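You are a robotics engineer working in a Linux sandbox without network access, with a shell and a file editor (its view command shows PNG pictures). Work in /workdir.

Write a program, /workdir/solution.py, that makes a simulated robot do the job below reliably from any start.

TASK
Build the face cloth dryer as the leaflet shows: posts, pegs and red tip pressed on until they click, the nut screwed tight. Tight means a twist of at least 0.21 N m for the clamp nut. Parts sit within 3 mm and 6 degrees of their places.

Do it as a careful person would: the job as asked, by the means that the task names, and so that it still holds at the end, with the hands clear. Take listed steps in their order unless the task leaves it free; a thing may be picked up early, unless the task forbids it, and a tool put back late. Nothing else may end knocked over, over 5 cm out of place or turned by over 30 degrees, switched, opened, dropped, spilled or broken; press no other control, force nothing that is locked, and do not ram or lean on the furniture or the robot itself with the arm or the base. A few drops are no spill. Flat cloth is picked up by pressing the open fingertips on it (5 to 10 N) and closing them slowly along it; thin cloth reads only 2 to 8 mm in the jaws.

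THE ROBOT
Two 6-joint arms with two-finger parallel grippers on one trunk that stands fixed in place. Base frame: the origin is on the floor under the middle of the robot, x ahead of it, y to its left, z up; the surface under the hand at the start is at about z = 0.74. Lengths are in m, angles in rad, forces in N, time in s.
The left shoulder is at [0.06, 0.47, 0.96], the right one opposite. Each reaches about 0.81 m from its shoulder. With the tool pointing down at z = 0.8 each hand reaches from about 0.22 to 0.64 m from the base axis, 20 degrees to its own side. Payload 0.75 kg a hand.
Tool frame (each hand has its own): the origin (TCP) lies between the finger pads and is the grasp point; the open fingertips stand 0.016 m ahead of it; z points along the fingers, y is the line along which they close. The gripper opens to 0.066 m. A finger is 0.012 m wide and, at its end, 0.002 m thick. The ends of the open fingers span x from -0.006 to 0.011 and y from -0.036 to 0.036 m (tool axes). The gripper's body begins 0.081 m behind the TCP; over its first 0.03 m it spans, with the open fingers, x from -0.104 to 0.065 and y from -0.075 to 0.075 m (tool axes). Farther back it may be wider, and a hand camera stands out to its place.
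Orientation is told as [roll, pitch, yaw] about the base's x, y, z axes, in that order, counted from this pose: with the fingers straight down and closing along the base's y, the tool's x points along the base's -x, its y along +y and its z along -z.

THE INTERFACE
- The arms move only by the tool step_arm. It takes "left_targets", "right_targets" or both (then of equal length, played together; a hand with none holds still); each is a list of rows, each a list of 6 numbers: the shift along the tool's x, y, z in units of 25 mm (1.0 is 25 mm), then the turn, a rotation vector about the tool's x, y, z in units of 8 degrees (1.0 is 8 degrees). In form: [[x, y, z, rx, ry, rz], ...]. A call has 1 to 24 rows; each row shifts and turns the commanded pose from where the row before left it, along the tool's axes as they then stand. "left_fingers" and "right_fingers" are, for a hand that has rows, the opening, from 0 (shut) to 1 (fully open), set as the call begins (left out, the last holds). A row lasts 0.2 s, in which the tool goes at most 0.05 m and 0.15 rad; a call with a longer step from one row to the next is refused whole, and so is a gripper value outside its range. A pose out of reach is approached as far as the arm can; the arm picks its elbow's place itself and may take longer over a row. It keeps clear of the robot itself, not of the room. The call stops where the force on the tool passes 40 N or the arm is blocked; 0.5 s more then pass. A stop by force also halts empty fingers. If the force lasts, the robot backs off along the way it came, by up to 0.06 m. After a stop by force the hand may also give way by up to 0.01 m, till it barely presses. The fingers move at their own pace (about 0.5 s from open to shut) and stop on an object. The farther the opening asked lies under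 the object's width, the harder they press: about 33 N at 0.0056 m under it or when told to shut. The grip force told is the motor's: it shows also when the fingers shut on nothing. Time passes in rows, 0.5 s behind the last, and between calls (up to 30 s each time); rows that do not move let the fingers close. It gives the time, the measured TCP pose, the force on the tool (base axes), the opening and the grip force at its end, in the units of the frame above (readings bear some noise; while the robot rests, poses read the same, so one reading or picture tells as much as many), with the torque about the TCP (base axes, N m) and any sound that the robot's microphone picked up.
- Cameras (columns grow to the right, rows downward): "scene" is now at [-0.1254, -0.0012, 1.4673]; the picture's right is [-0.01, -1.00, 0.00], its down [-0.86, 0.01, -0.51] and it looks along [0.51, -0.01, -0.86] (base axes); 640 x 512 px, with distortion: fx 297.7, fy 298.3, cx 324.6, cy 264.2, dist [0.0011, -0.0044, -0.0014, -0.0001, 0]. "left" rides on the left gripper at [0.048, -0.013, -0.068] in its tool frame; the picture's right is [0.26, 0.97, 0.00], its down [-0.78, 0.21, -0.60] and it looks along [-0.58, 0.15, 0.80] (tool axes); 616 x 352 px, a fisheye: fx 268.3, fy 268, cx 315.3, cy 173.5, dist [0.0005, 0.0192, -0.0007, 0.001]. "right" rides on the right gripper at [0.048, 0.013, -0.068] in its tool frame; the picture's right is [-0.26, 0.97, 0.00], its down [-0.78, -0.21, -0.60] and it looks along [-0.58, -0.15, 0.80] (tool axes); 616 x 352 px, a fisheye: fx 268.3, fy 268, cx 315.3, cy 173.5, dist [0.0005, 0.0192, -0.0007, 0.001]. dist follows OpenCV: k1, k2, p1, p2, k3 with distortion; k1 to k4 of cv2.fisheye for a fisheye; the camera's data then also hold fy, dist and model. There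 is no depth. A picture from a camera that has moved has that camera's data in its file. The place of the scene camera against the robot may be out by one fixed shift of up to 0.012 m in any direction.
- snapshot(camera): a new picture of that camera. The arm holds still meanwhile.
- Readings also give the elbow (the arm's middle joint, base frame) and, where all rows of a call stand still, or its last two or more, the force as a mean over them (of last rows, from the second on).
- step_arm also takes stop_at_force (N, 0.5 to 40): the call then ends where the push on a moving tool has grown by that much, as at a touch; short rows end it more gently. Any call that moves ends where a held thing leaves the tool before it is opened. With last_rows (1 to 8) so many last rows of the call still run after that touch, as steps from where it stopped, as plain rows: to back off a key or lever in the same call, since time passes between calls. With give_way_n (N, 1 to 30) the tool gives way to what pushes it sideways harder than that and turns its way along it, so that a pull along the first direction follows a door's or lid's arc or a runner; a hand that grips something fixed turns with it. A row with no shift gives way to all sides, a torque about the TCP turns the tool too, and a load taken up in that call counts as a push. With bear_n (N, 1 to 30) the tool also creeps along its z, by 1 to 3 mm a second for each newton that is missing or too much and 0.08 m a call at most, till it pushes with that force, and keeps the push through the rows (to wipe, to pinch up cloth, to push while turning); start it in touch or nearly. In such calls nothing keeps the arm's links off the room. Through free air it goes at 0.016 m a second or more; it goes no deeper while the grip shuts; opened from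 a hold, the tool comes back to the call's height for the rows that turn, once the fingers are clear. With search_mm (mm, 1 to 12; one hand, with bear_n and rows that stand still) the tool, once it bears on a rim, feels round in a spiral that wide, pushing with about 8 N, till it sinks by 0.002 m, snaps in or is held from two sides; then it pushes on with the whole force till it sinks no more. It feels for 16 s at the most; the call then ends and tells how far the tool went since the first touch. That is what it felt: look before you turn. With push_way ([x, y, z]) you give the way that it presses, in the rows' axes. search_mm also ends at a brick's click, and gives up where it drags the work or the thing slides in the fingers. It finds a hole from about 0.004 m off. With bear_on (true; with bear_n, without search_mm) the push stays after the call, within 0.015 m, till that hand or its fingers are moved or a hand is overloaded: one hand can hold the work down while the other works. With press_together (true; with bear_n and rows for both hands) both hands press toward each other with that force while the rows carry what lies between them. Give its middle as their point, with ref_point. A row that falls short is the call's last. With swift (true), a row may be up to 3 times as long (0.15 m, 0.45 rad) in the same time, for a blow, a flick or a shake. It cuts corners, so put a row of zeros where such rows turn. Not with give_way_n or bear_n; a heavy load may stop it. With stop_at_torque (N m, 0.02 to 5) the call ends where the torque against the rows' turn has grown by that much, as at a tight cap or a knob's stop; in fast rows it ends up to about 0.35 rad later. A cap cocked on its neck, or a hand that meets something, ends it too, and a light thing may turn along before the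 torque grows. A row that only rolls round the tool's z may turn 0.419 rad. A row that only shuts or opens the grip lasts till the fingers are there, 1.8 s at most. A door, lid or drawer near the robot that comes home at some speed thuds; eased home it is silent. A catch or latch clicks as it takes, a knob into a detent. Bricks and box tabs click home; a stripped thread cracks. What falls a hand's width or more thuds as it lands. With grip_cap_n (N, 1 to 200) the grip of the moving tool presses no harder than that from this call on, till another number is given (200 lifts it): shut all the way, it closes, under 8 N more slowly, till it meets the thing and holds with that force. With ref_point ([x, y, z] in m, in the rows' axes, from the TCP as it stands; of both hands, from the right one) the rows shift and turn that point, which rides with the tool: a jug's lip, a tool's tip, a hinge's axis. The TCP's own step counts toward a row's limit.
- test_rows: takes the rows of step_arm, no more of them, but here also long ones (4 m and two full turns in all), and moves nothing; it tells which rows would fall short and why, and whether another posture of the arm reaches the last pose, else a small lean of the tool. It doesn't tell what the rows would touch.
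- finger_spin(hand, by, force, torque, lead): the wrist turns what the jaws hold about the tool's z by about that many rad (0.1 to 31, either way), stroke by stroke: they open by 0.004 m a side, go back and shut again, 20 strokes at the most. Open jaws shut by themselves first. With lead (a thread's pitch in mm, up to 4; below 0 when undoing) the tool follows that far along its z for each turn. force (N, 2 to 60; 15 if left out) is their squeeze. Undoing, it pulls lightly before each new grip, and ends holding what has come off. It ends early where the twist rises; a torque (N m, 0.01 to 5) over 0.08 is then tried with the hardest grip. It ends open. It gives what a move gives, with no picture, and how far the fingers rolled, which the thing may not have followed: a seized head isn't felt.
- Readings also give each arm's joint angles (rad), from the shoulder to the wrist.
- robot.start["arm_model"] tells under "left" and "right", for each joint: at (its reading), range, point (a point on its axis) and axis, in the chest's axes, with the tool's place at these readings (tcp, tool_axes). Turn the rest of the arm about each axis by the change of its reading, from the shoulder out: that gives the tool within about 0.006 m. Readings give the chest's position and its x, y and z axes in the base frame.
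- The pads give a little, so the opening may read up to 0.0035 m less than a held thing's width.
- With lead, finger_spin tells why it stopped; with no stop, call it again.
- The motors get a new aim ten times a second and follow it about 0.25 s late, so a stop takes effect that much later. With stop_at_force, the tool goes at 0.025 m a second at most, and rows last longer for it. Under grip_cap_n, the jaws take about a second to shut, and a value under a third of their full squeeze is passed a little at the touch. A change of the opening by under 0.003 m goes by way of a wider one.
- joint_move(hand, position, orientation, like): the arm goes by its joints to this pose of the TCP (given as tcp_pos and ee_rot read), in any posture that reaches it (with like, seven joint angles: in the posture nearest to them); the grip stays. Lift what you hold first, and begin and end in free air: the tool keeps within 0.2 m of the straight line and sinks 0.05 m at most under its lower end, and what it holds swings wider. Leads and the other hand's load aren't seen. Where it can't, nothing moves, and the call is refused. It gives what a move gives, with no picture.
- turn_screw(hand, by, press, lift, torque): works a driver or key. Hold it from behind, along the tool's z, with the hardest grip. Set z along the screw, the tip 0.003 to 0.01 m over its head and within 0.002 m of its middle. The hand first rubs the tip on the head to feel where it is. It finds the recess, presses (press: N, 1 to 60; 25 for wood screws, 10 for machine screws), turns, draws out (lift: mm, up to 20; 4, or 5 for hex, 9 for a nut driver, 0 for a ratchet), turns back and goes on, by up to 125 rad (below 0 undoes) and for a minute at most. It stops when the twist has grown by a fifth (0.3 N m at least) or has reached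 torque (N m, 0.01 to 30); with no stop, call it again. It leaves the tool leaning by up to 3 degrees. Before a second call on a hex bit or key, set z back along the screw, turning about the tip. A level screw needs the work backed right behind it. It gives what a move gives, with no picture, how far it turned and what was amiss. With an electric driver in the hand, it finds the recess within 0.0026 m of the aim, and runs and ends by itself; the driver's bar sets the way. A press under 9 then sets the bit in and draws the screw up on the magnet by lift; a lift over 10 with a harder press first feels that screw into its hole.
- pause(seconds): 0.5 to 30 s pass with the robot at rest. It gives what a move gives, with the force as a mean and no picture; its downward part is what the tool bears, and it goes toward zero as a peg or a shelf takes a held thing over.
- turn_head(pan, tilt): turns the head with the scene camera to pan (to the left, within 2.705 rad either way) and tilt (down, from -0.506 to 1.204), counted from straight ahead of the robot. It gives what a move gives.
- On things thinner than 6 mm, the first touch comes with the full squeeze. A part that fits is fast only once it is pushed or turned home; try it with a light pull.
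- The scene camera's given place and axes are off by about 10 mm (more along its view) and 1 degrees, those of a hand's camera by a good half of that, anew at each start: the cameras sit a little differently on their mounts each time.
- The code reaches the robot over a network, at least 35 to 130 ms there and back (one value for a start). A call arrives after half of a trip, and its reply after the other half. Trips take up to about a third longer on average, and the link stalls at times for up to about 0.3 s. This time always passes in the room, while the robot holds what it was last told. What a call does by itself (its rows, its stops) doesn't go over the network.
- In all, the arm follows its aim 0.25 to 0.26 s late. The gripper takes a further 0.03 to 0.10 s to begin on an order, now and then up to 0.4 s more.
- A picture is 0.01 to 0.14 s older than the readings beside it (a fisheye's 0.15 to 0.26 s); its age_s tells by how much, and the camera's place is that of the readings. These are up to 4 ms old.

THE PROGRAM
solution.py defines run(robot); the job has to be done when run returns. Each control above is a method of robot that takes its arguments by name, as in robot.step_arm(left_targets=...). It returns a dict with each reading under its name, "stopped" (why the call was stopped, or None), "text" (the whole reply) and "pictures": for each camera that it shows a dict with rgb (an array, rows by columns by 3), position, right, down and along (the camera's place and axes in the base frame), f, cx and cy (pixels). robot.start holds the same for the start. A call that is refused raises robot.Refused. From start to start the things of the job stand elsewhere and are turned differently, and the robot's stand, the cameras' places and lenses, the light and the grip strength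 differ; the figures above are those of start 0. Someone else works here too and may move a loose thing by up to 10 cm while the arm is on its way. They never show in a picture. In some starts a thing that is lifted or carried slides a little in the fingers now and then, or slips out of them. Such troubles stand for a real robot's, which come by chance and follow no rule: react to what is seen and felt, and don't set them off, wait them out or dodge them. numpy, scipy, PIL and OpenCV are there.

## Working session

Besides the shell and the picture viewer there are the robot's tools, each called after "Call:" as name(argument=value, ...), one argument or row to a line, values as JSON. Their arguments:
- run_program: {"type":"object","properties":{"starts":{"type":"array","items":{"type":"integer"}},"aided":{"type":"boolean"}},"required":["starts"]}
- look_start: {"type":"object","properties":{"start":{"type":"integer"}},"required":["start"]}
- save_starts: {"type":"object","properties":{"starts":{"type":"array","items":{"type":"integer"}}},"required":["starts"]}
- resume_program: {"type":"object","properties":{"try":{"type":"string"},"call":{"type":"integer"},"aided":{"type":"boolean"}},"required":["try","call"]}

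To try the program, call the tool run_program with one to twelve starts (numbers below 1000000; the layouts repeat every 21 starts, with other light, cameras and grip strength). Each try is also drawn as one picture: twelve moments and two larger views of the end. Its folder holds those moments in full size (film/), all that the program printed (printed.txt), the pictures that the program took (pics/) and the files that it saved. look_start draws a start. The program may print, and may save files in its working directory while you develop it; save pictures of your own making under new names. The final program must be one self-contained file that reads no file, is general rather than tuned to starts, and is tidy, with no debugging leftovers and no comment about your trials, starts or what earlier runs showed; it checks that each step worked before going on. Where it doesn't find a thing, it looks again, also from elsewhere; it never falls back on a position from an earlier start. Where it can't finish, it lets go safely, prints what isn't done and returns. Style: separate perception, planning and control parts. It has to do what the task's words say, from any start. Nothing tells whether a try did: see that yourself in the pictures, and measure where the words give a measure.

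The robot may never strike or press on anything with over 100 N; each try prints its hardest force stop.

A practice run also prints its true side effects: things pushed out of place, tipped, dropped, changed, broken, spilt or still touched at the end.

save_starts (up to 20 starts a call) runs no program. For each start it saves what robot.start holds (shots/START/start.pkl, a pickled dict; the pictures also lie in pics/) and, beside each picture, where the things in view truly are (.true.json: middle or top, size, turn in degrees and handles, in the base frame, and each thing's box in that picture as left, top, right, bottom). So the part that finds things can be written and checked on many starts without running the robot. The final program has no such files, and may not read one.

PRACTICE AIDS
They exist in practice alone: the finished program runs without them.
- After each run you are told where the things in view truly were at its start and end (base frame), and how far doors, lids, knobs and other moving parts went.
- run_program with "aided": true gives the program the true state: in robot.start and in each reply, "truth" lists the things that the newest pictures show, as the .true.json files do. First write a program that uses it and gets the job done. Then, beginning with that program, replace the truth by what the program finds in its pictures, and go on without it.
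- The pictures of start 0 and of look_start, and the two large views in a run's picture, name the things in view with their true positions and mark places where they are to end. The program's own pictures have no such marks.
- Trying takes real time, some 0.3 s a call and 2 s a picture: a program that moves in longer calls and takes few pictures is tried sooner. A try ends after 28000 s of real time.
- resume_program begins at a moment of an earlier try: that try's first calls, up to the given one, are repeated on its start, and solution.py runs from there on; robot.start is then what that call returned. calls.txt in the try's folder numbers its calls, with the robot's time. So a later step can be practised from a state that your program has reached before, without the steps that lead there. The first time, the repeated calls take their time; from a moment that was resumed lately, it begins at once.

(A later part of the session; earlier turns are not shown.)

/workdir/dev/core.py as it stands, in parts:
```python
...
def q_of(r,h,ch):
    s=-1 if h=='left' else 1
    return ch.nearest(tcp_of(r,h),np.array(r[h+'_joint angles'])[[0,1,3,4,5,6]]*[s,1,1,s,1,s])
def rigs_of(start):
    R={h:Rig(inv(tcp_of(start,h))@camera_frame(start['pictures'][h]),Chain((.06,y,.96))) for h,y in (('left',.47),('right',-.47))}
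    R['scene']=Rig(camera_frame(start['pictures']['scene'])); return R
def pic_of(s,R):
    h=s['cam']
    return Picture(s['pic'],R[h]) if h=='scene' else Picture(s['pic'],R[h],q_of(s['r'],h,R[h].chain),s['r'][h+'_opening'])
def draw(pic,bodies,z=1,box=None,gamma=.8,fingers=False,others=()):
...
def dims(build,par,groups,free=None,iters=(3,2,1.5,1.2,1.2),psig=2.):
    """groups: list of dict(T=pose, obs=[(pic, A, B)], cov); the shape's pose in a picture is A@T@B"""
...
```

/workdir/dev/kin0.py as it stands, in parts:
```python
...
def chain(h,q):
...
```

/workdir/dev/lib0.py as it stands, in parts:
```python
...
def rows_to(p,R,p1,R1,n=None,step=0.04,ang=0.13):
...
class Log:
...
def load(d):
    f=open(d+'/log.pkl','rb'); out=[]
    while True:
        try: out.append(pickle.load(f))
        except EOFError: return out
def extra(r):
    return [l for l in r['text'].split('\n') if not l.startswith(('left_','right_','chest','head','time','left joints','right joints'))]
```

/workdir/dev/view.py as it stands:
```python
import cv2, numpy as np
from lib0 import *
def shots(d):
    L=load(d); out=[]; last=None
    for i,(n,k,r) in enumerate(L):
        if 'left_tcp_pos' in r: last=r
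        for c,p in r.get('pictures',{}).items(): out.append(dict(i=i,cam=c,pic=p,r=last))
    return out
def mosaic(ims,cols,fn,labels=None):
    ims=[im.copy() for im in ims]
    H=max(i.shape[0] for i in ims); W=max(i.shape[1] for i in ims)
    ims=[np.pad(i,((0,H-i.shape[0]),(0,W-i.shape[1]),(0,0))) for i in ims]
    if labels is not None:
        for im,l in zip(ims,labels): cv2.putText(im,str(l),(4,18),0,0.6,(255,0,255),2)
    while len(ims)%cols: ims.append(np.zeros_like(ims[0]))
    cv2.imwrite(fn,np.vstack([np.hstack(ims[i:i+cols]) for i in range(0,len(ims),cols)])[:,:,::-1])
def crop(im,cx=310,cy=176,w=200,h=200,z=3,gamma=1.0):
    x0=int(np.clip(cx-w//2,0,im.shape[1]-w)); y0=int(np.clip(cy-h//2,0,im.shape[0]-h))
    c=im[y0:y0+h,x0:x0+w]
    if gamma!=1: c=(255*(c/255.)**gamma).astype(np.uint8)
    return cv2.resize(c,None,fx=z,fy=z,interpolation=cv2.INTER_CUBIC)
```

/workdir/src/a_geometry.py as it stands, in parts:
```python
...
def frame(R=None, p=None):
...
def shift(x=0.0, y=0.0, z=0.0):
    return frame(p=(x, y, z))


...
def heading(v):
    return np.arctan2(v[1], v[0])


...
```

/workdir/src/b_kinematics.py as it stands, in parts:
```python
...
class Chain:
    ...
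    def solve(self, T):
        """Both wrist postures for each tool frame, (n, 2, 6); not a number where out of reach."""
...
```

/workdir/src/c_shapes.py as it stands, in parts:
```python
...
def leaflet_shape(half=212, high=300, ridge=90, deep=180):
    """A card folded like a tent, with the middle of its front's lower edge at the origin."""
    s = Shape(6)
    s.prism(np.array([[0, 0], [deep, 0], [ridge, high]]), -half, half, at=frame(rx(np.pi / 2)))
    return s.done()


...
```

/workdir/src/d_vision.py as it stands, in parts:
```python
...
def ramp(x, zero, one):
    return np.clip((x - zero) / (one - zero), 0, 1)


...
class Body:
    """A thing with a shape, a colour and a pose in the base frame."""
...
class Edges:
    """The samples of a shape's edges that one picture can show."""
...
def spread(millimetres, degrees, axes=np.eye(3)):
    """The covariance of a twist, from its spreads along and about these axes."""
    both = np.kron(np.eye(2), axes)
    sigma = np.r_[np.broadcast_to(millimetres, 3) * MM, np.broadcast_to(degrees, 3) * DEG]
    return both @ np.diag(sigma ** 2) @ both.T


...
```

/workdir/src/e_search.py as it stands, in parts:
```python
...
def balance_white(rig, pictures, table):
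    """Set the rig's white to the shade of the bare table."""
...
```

View /workdir/v/a.png

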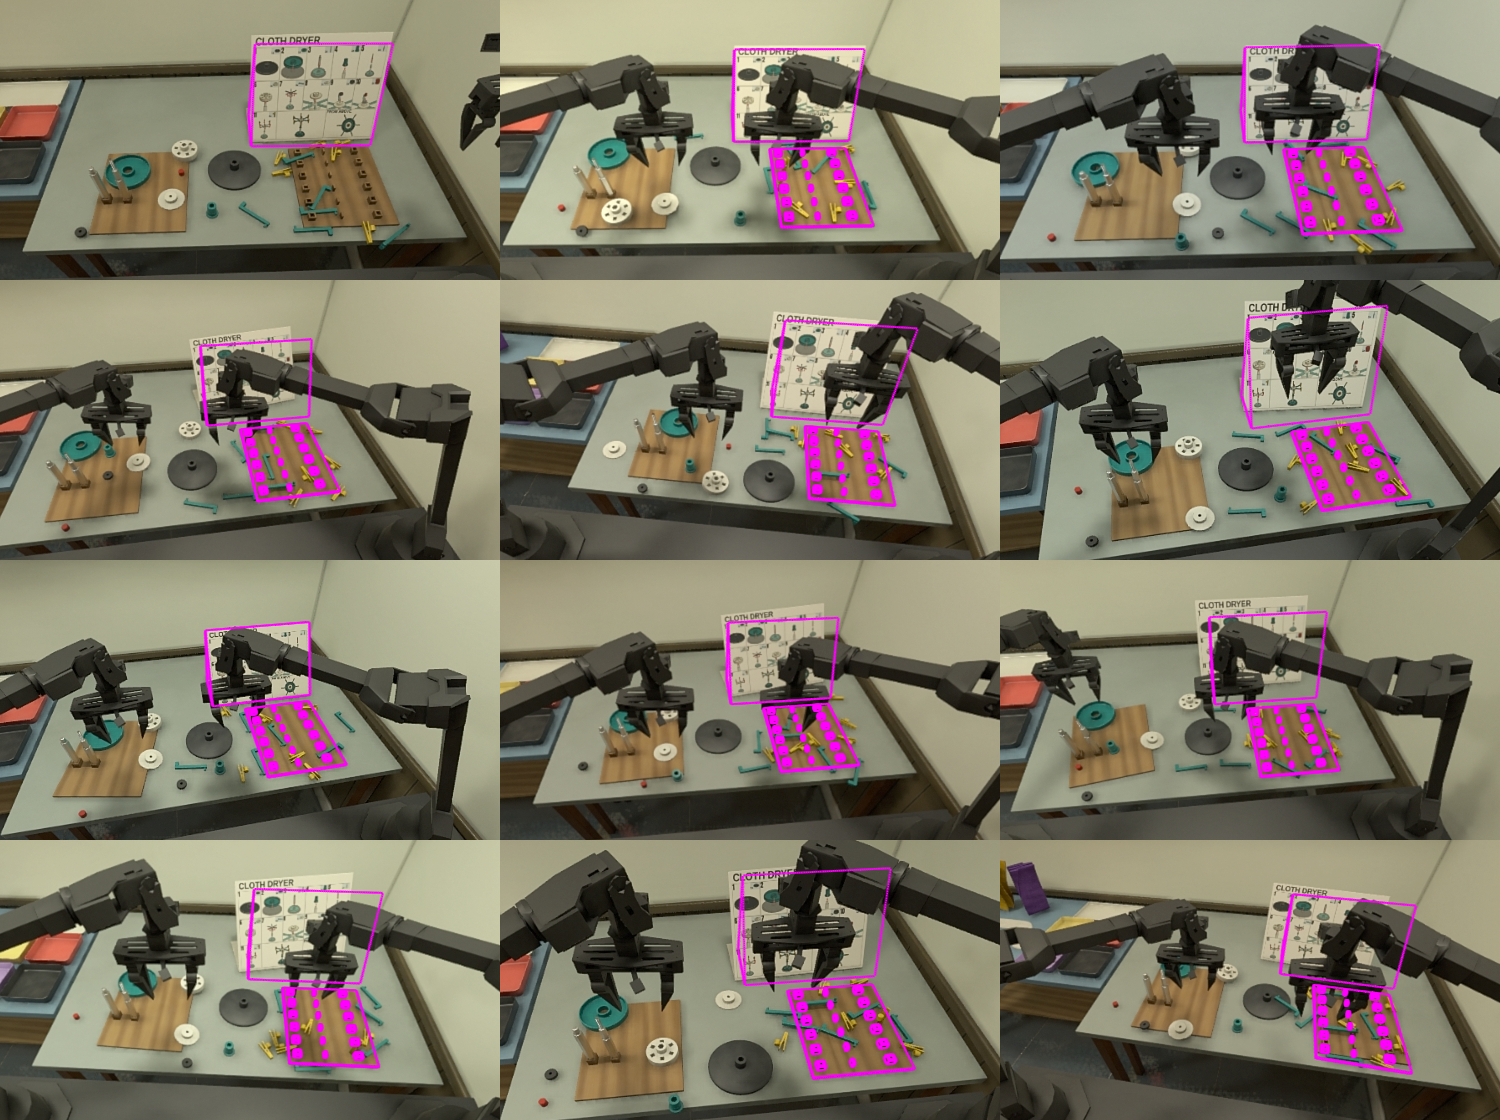

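```bash
cd /workdir/dev && cat > t21.py <<'E'
from core import *
ims=[]
def maps(p):
    l=(cv2.GaussianBlur(p.rgb.astype(np.float32),(0,0),1.)+4)/p.rig.white; red=np.log(l[...,0]/l[...,1]); blue=np.log(l[...,2]/l[...,1]); li=l.mean(2)
    f=lambda x,a,b:cv2.applyColorMap((ramp(x,a,b)*255).astype(np.uint8),cv2.COLORMAP_TURBO)[:,:,::-1]
    return [x[:352] for x in (p.rgb,f(red,-.15,.25),f(li,0,2))]
S9=shots('../runs/009_start0'); R=rigs_of(S9[0]['r'])
for h,(e,w) in pickle.load(open('rig0b.pkl','rb')).items(): R[h].errors=e; R[h].white=w
ims+=maps(pic_of(S9[7],R))
for s,c in ((3,'scene'),(8,'left'),(13,'right')):
    st=pickle.load(open(f'../shots/{s}/start.pkl','rb')); Rr=rigs_of(st); Pp=pic_of(dict(cam=c,pic=st['pictures'][c],r=st),Rr); balance_white(Rr[c],[Pp],.74); ims+=maps(Pp)
mosaic([cv2.resize(i,None,fx=.85,fy=.85,interpolation=cv2.INTER_AREA) for i in ims],3,'../v/a.png')
E
python3 t21.py
```

```text
(no output)
```

View /workdir/v/a.png

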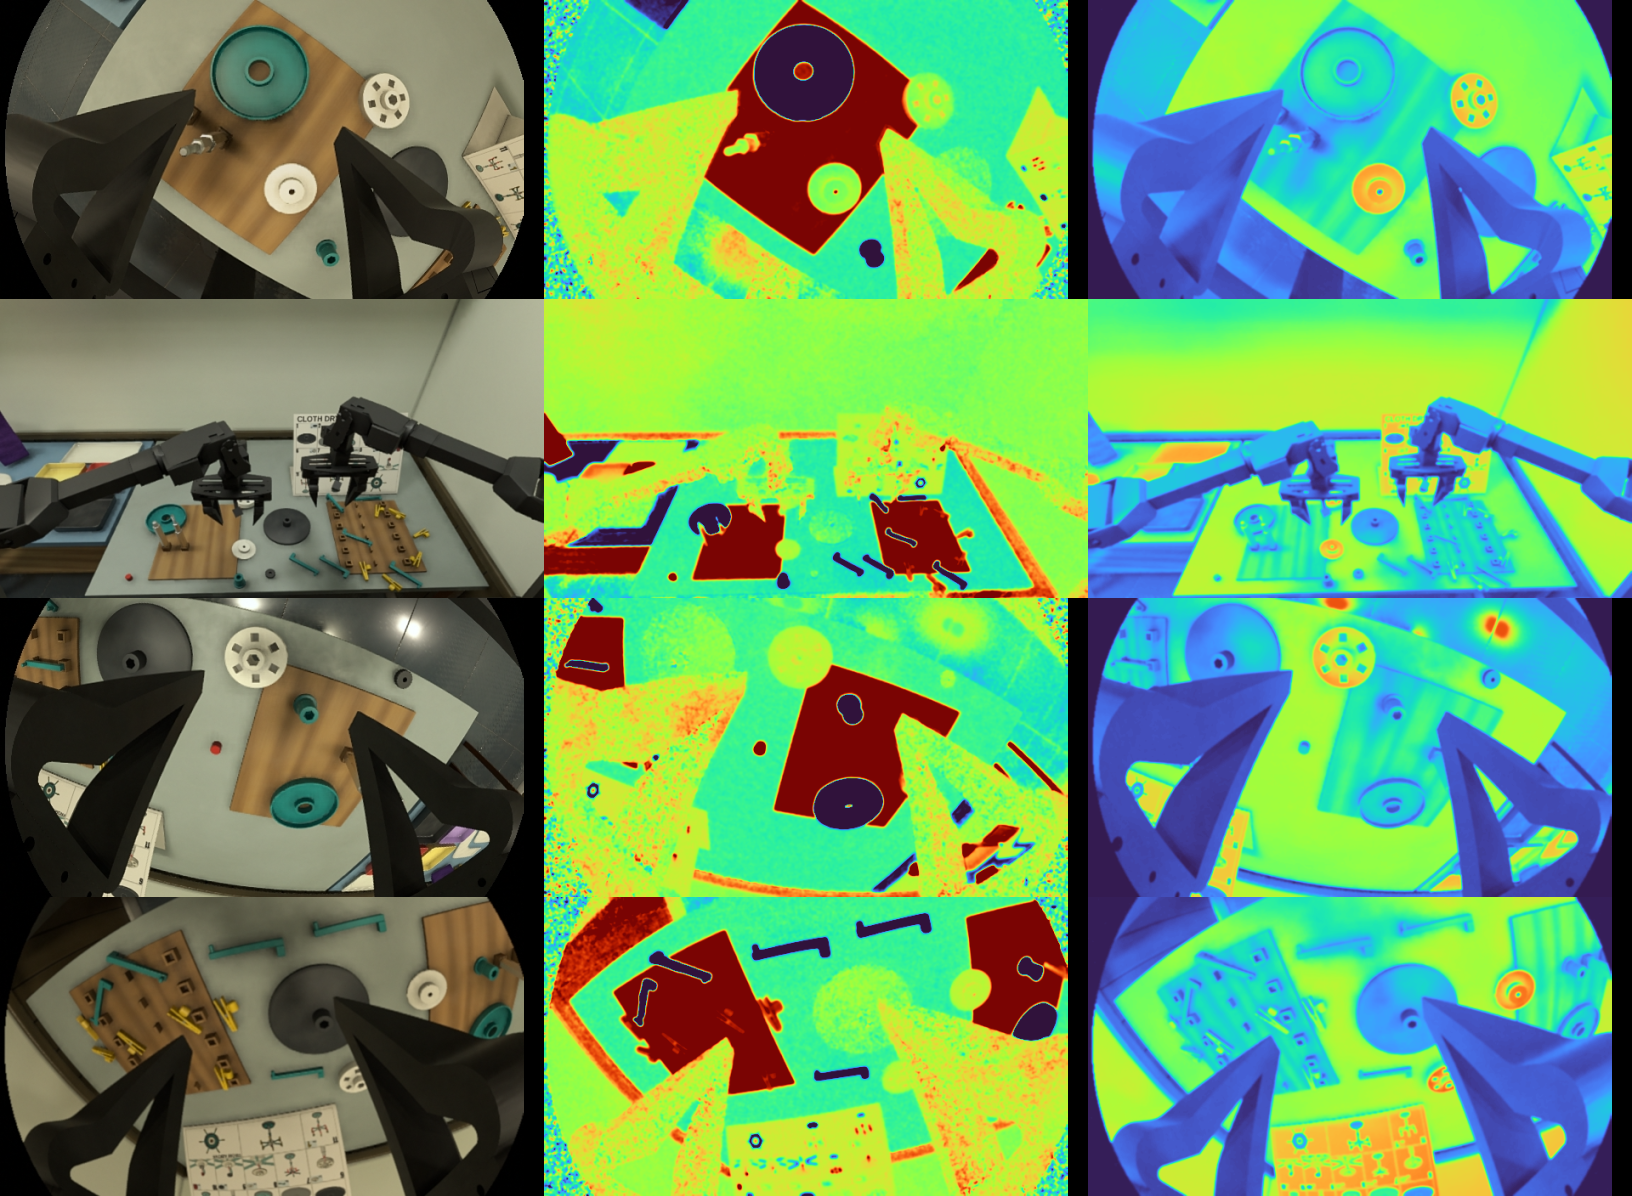

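```bash
cd /workdir && cat > solution.py <<'E'
import sys; sys.path.insert(0,'/workdir/dev')
from core import *
from lib0 import rows_to
from scipy.spatial.transform import Rotation
def run(robot):
    robot=Log(robot); R=rigs_of(robot.start); rng=np.random.default_rng(1); out=[]
    aim={}
    def seven(h,q):
        s=-1 if h=='left' else 1; q=q*[s,1,1,s,1,s]; return [float(x) for x in (q[0],q[1],0,*q[2:])]
    def jm(h,q,tag=''):
        T=R[h].chain.tool(q); t=robot.last['time']; q0=q_of(robot.last,h,R[h].chain)
        try: r=robot.joint_move(hand=h,position=T[:3,3].tolist(),orientation=Rotation.from_matrix(T[:3,:3]@np.diag([-1.,1,-1])).as_euler('xyz').tolist(),like=seven(h,q))
        except robot.Refused as e: print('refused',tag,e); return
        aim[h]=q; q1=q_of(r,h,R[h].chain); out.append(('jm',h,q,q0,q1,r['time']-t)); print(tag,'%.1fs'%(r['time']-t),'d %.2f'%np.abs(q-q0).max(),((q-q1)*1000).round(0),extra(r)[:2] if tag=='first' else r['stopped'] or '')
    def rows(h,q,n=1,tag='',test=False):
        ch=R[h].chain; P=[ch.tool(aim[h]+(q-aim[h])*i/n) for i in range(n+1)]; rr=[]
        for a,b in zip(P,P[1:]): rr+=rows_to(a[:3,3],a[:3,:3],b[:3,3],b[:3,:3],n=1)
        q0=q_of(robot.last,h,ch); r=robot.step_arm(**{h+'_targets':rr}); aim[h]=q; q1=q_of(r,h,ch); out.append(('rows',h,q,q0,q1,0))
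        if tag: print(tag,((q-q1)*1000).round(0),extra(r))
    def tool(yaw,pitch,roll,p): return frame(rz(yaw)@ry(-pitch)@np.diag([-1.,1,-1])@rz(roll),p)
    ik=lambda h,T,k=0:R[h].chain.solve(T)[0,k]
    jm('left',ik('left',tool(0,0,0,[.3,.5,1.1])),'first')
    h='right'
    for T in (tool(.8,0,0,[.4,-.13,1.03]),tool(.5,.5,2,[.5,-.2,.95]),tool(0,.3,-1,[.38,-.4,.9]),tool(1.9,1.3,1.57,[.45,-.1,1.03]),tool(.7,.1,0,[.4,-.13,.88])):
        q=ik(h,T); jm(h,q,'jm')
        for k in range(10):
            rows(h,q+rng.choice([-1,1],6)*rng.uniform(.02,.05,6),2)
        for k in range(12):
            rows(h,aim[h]+rng.normal(size=6)*[.004,.012,.008,.004,.004,.004])
    q=np.array([.7,.1,1.4,.3,.5,.2]); jm(h,q,'sing'); rows(h,np.array([.7,.1,1.6,.5,-.5,.5]),10,'through')
    rows(h,np.array([.7,.1,1.6,-.5,.3,1.2]),14,'back'); jm(h,np.array([.7,.1,1.6,.3,-.4,-2.5]),'far')
    for name,A,B in (('facing',tool(1.2,1.2,0,[.42,-.05,1.0]),tool(-1.2,1.2,1.57,[.42,-.05,1.0])),('square',tool(.8,.8,0,[.42,-.05,1.0]),tool(-1.2,.8,1.57,[.42,-.05,1.0]))):
        pick=lambda h,T:min(R[h].chain.solve(T)[0],key=lambda q:abs(q[3]))
        jm('left',pick('left',B@shift(z=-.12)),name); jm('right',pick('right',A@shift(z=-.02)),name)
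        robot.step_arm(right_targets=[[0]*6],right_fingers=.15,left_targets=[[0]*6],left_fingers=.5)
        for d in (.08,.05,.035,.02): rows('left',pick('left',B@shift(z=-d)),2,'%s %.3f'%(name,d))
        robot.snapshot(camera='left'); robot.snapshot(camera='right'); rows('left',pick('left',B@shift(z=-.12)),4)
    pickle.dump(out,open('out.pkl','wb'))
E
```

```text
(no output)
```

Call:
run_program(
  starts=[0],
)

```text
start 0: the program ran to its end; ended at 154 s after 140 calls; force stops 0; side effects: none; picture: runs/010_start0/film.png
truly, at the start (base frame, m): dryer foot middle [0.587, -0.046, 0.758], turned -85.0 degrees; drip dish middle [0.577, 0.288, 0.757], turned 2.0 degrees; arm hub middle [0.663, 0.113, 0.766], turned 81.0 degrees; dryer arm middle [0.403, -0.279, 0.753], turned -86.0 degrees; dryer arm middle [0.343, -0.253, 0.745], turned 91.0 degrees; dryer arm middle [0.451, -0.291, 0.753], turned 148.0 degrees; dryer arm middle [0.319, -0.477, 0.742], turned -56.0 degrees; dryer arm middle [0.621, -0.257, 0.753], turned -68.0 degrees; dryer arm middle [0.404, -0.095, 0.745], turned -131.0 degrees; hub cover middle [0.467, 0.147, 0.756], turned 58.0 degrees; short post middle [0.468, 0.335, 0.814], turned -90.0 degrees; post coupler middle [0.416, 0.026, 0.759], turned -106.0 degrees; threaded post middle [0.468, 0.275, 0.829], turned -90.0 degrees; hanging peg middle [0.628, -0.379, 0.755], turned 73.0 degrees; hanging peg middle [0.558, -0.197, 0.747], turned 14.0 degrees; hanging peg middle [0.625, -0.2, 0.747], turned 67.0 degrees
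truly, at the end (base frame, m): dryer foot middle [0.587, -0.046, 0.758], turned -85.0 degrees; drip dish middle [0.577, 0.288, 0.757], turned 2.0 degrees; arm hub middle [0.663, 0.113, 0.766], turned 81.0 degrees; dryer arm middle [0.403, -0.279, 0.753], turned -86.0 degrees; dryer arm middle [0.343, -0.253, 0.745], turned 91.0 degrees; dryer arm middle [0.451, -0.291, 0.753], turned 148.0 degrees; dryer arm middle [0.319, -0.477, 0.742], turned -56.0 degrees; dryer arm middle [0.621, -0.257, 0.753], turned -68.0 degrees; dryer arm middle [0.404, -0.095, 0.745], turned -131.0 degrees; hub cover middle [0.467, 0.147, 0.756], turned 58.0 degrees; short post middle [0.468, 0.335, 0.814], turned -90.0 degrees; post coupler middle [0.416, 0.026, 0.759], turned -106.0 degrees; threaded post middle [0.468, 0.275, 0.829], turned -90.0 degrees; hanging peg middle [0.628, -0.379, 0.755], turned 73.0 degrees; hanging peg middle [0.558, -0.197, 0.747], turned 14.0 degrees; hanging peg middle [0.625, -0.2, 0.747], turned 67.0 degrees
first 2.1s d 1.20 [  2. -15.  -1.   1.  -3.  -2.] []
jm 1.4s d 0.72 [  0.  -5. -17.   0.  -1.  -6.] 
jm 2.4s d 2.13 [ -1. -33.  -0.  -2.  -2.   5.] 
jm 2.8s d 2.72 [ -7. -20.   0.   9.  -2. -13.] 
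jm 2.4s d 1.42 [  2.  -7. -15.  12.   4.   3.] 
jm 2.4s d 1.33 [  2. -33.  -3.  -6.   2.   1.] 
sing 1.4s d 0.52 [ -2. -28. -17.   5.  -9.   6.] 
through [ -1. -28.   6.  -2.  -7.  -2.] []
back [  1. -27.  -2. -21.  -3.  14.] []
far 3.5s d 3.69 [  2. -25.  -4.  -4.  -3.   7.] 
facing 3.2s d 2.11 [-1. -4. -3.  8. -8. -6.] 
facing 3.4s d 3.55 [-2. -5.  0. -3. -4.  7.] 
facing 0.080 [ -5.  -3. -14. -20.   7.  14.] []
facing 0.050 [ -4.  -5. -13. -17.   5.  11.] []
facing 0.035 [ -6.  -6. -17.  -8.   6.   3.] []
facing 0.020 [ -6.  -7. -14.  -8.   6.   4.] []
square 2.8s d 1.79 [ -2.  -3. -21.  -1.   5.  -6.] 
square 2.1s d 1.14 [  1. -22. -21.  -4.   6.   9.] 
square 0.080 [ -4.  -1. -17.   1.  -9.  -8.] []
square 0.050 [ -6.  -5. -16.   5.  -7. -13.] []
square 0.035 [ -4.  -5. -14.   5.  -8.  -9.] []
square 0.020 [ -5.  -5. -17.   6.  -4. -10.] []
```

```bash
cd /workdir/dev && cat > t22.py <<'E'
from core import *
O=pickle.load(open('../runs/010_start0/out.pkl','rb'))
O=[o for o in O if o[1]=='right']
for b in range(5):
    blk=O[b*23:(b+1)*23]; print('pose',blk[0][2])
    L=np.array([(o[2]-o[4]) for o in blk[1:11]])*1000; D=np.array([o[4]-o[3] for o in blk[1:11]])*1000
    print(' up  ',np.array([L[D[:,j]>8,j].mean() for j in range(6)]).round(0),'sd',np.array([L[D[:,j]>8,j].std() for j in range(6)]).round(1))
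    print(' down',np.array([L[D[:,j]<-8,j].mean() for j in range(6)]).round(0),'sd',np.array([L[D[:,j]<-8,j].std() for j in range(6)]).round(1))
    if b in (0,):
        for p,o in zip(blk[10:],blk[11:]): print('   cmd',((o[2]-p[2])*1000).round(0),'moved',((o[4]-o[3])*1000).round(0),'lead',((o[2]-o[4])*1000).round(0))
S=shots('../runs/010_start0'); mosaic([s['pic']['rgb'] for s in S[3:]],2,'../v/a.png')
E
python3 t22.py 2>&1 | grep -v Warn
```

```text
pose [ 0.785  0.442  1.05   0.     1.65  -0.015]
 up   [ 4. -4.  1.  4.  7.  5.] sd [1.9 6.6 4.2 0.8 4.8 1.6]
 down [  2. -32. -30.  -4.   3.  -0.] sd [3.8 2.9 1.  0.3 5.8 4.3]
   cmd [ 2. 11.  2. -0. -1.  4.] moved [-0. -1.  2.  2. -2.  0.] lead [  1. -23.  -6.   2.   4.   1.]
   cmd [-9. -2.  0. -6.  1. -3.] moved [-5. -0.  1. -1.  2. -5.] lead [ -2. -24.  -6.  -3.   4.   3.]
   cmd [ 3. -2.  5.  5.  2. -4.] moved [ 1.  0.  5. -0. -0.  1.] lead [  0. -26.  -6.   2.   6.  -1.]
   cmd [-6. 21. -1. -3.  1. -1.] moved [-3. -0.  2. -0.  3. -2.] lead [-3. -5. -9. -0.  4.  0.]
   cmd [ 3.  0.  0. -3.  2. -4.] moved [-0.  0.  0. -2.  5. -2.] lead [ 1. -5. -9. -1.  1. -2.]
   cmd [  3.  18. -12. -10.   2.  10.] moved [ 0. 21. -6. -3.  2.  8.] lead [  3.  -7. -15.  -8.   2.   1.]
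   cmd [ -4. -15.   5.  -3.  -2.  -1.] moved [ 2. -0. -2. -7. -0. -0.] lead [ -2. -22.  -8.  -4.   0.  -1.]
   cmd [ 2. -5.  2. -1. -3. -1.] moved [-0. -0. -0. -0.  1. -0.] lead [  0. -27.  -6.  -5.  -4.  -1.]
   cmd [-4.  0. -9. -4.  6. -0.] moved [ 0.  1. -0. -5.  1. -1.] lead [ -4. -27. -15.  -4.   1.  -1.]
   cmd [-0.  6. -3. -1.  2.  1.] moved [-0.  1. -5.  0.  1. -0.] lead [ -4. -22. -13.  -5.   1.   0.]
   cmd [-5. 10. -5. -4. -4. -2.] moved [-7. -1. -9. -3.  1. -1.] lead [ -1. -11.  -8.  -7.  -3.  -1.]
   cmd [  7. -14.   1.  -9.  -0.   4.] moved [  7.   1.  -5. -15.   2.   5.] lead [ -1. -25.  -2.   0.  -5.  -2.]
pose [ 0.562  0.282  1.652 -0.046  0.709  2.089]
 up   [ 2.  2.  1.  5. -3.  2.] sd [3.2 3.4 4.4 2.5 4.3 2.2]
 down [  0. -27. -18.  -8.  -8.   0.] sd [0.6 3.1 8.3 6.9 6.1 7.3]
pose [ 0.262 -0.11   2.3   -0.124  0.664 -0.651]
 up   [ 4. -2. -2.  2.  3.  5.] sd [0.1 1.5 2.1 3.  4.9 4.4]
 down [ -1. -17. -15.  -2.  -1.  -1.] sd [1.9 3.6 3.5 4.5 2.7 6.3]
pose [ 0.394  0.55   1.365  1.335  1.421 -0.319]
 up   [ 1. -8.  3. 11.  4. -3.] sd [1.7 2.9 4.9 3.4 3.6 1.2]
 down [ -1. -35. -17.   1.  -6.  -3.] sd [2.7 4.1 4.3 2.6 0.6 4.2]
pose [ 0.789  0.465  1.529 -0.01   1.048  0.094]
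 up   [-4. -2. -1.  5.  4.  2.] sd [4.2 1.4 8.3 2.6 5.2 1.4]
 down [ -0. -30. -18.  -3.  -2.  -3.] sd [0.9 2.3 5.7 1.3 7.  2.1]
```

View /workdir/v/a.png

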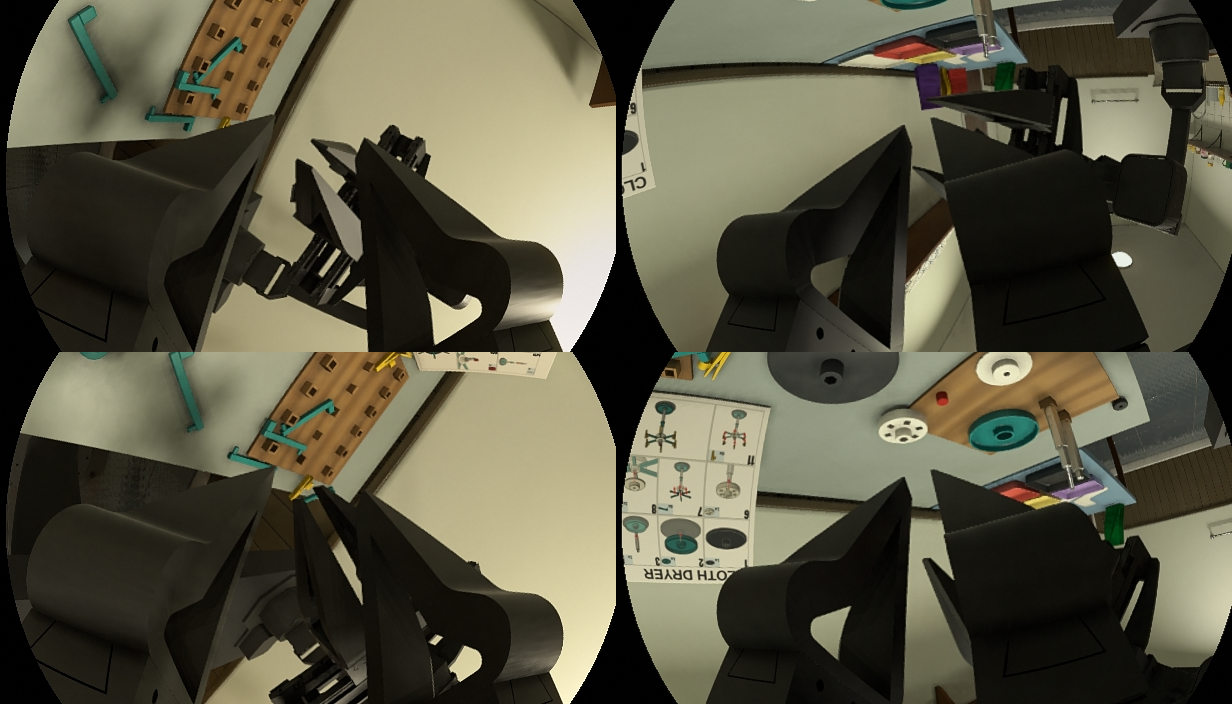

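```bash
cd /workdir
cd dev && cat > t20.py <<'E'
from t18 import *
S9=shots('../runs/009_start0'); S8=shots('../runs/008_start0')
PL=[pic_of(s,R) for s in S9[3:17]]; PR=[pic_of(s,R) for s in S8[4:]]; PS=pic_of(S8[3],R)
ims=[]
G=[dict(T=shift(.708,-.316,.742),obs=[(p,np.eye(4),np.eye(4),None,()) for p in PL+PR],cov=spread([5,5,.1],[.1,.1,2]))]
par=dims(leaflet_shape,dict(half=210,high=290,ridge=160,deep=175),G,iters=(8,6,5,4,3,2,1.5,1.2),psig=30); print(G[0]['T'][:3,3]*1000,heading(G[0]['T'][:3,0])/DEG)
b=Body('l',leaflet_shape(**par),None,G[0]['T'])
ps=sorted(PL,key=lambda p:-len(Edges(p,b.shape,b.pose)))[:5]
mosaic([draw(PS,[b],1,(24,0,640,352))]+[draw(p,[b],1) for p in ps],3,'../v/a.png')
E
python3 t20.py
```

```text
leaflet_shape half=211.24, high=279.60(1.3), ridge=158.29(0.8), deep=178.02(0.8) | mad 0.29
[ 709.401 -315.599  742.768] 0.05678789611059645
```

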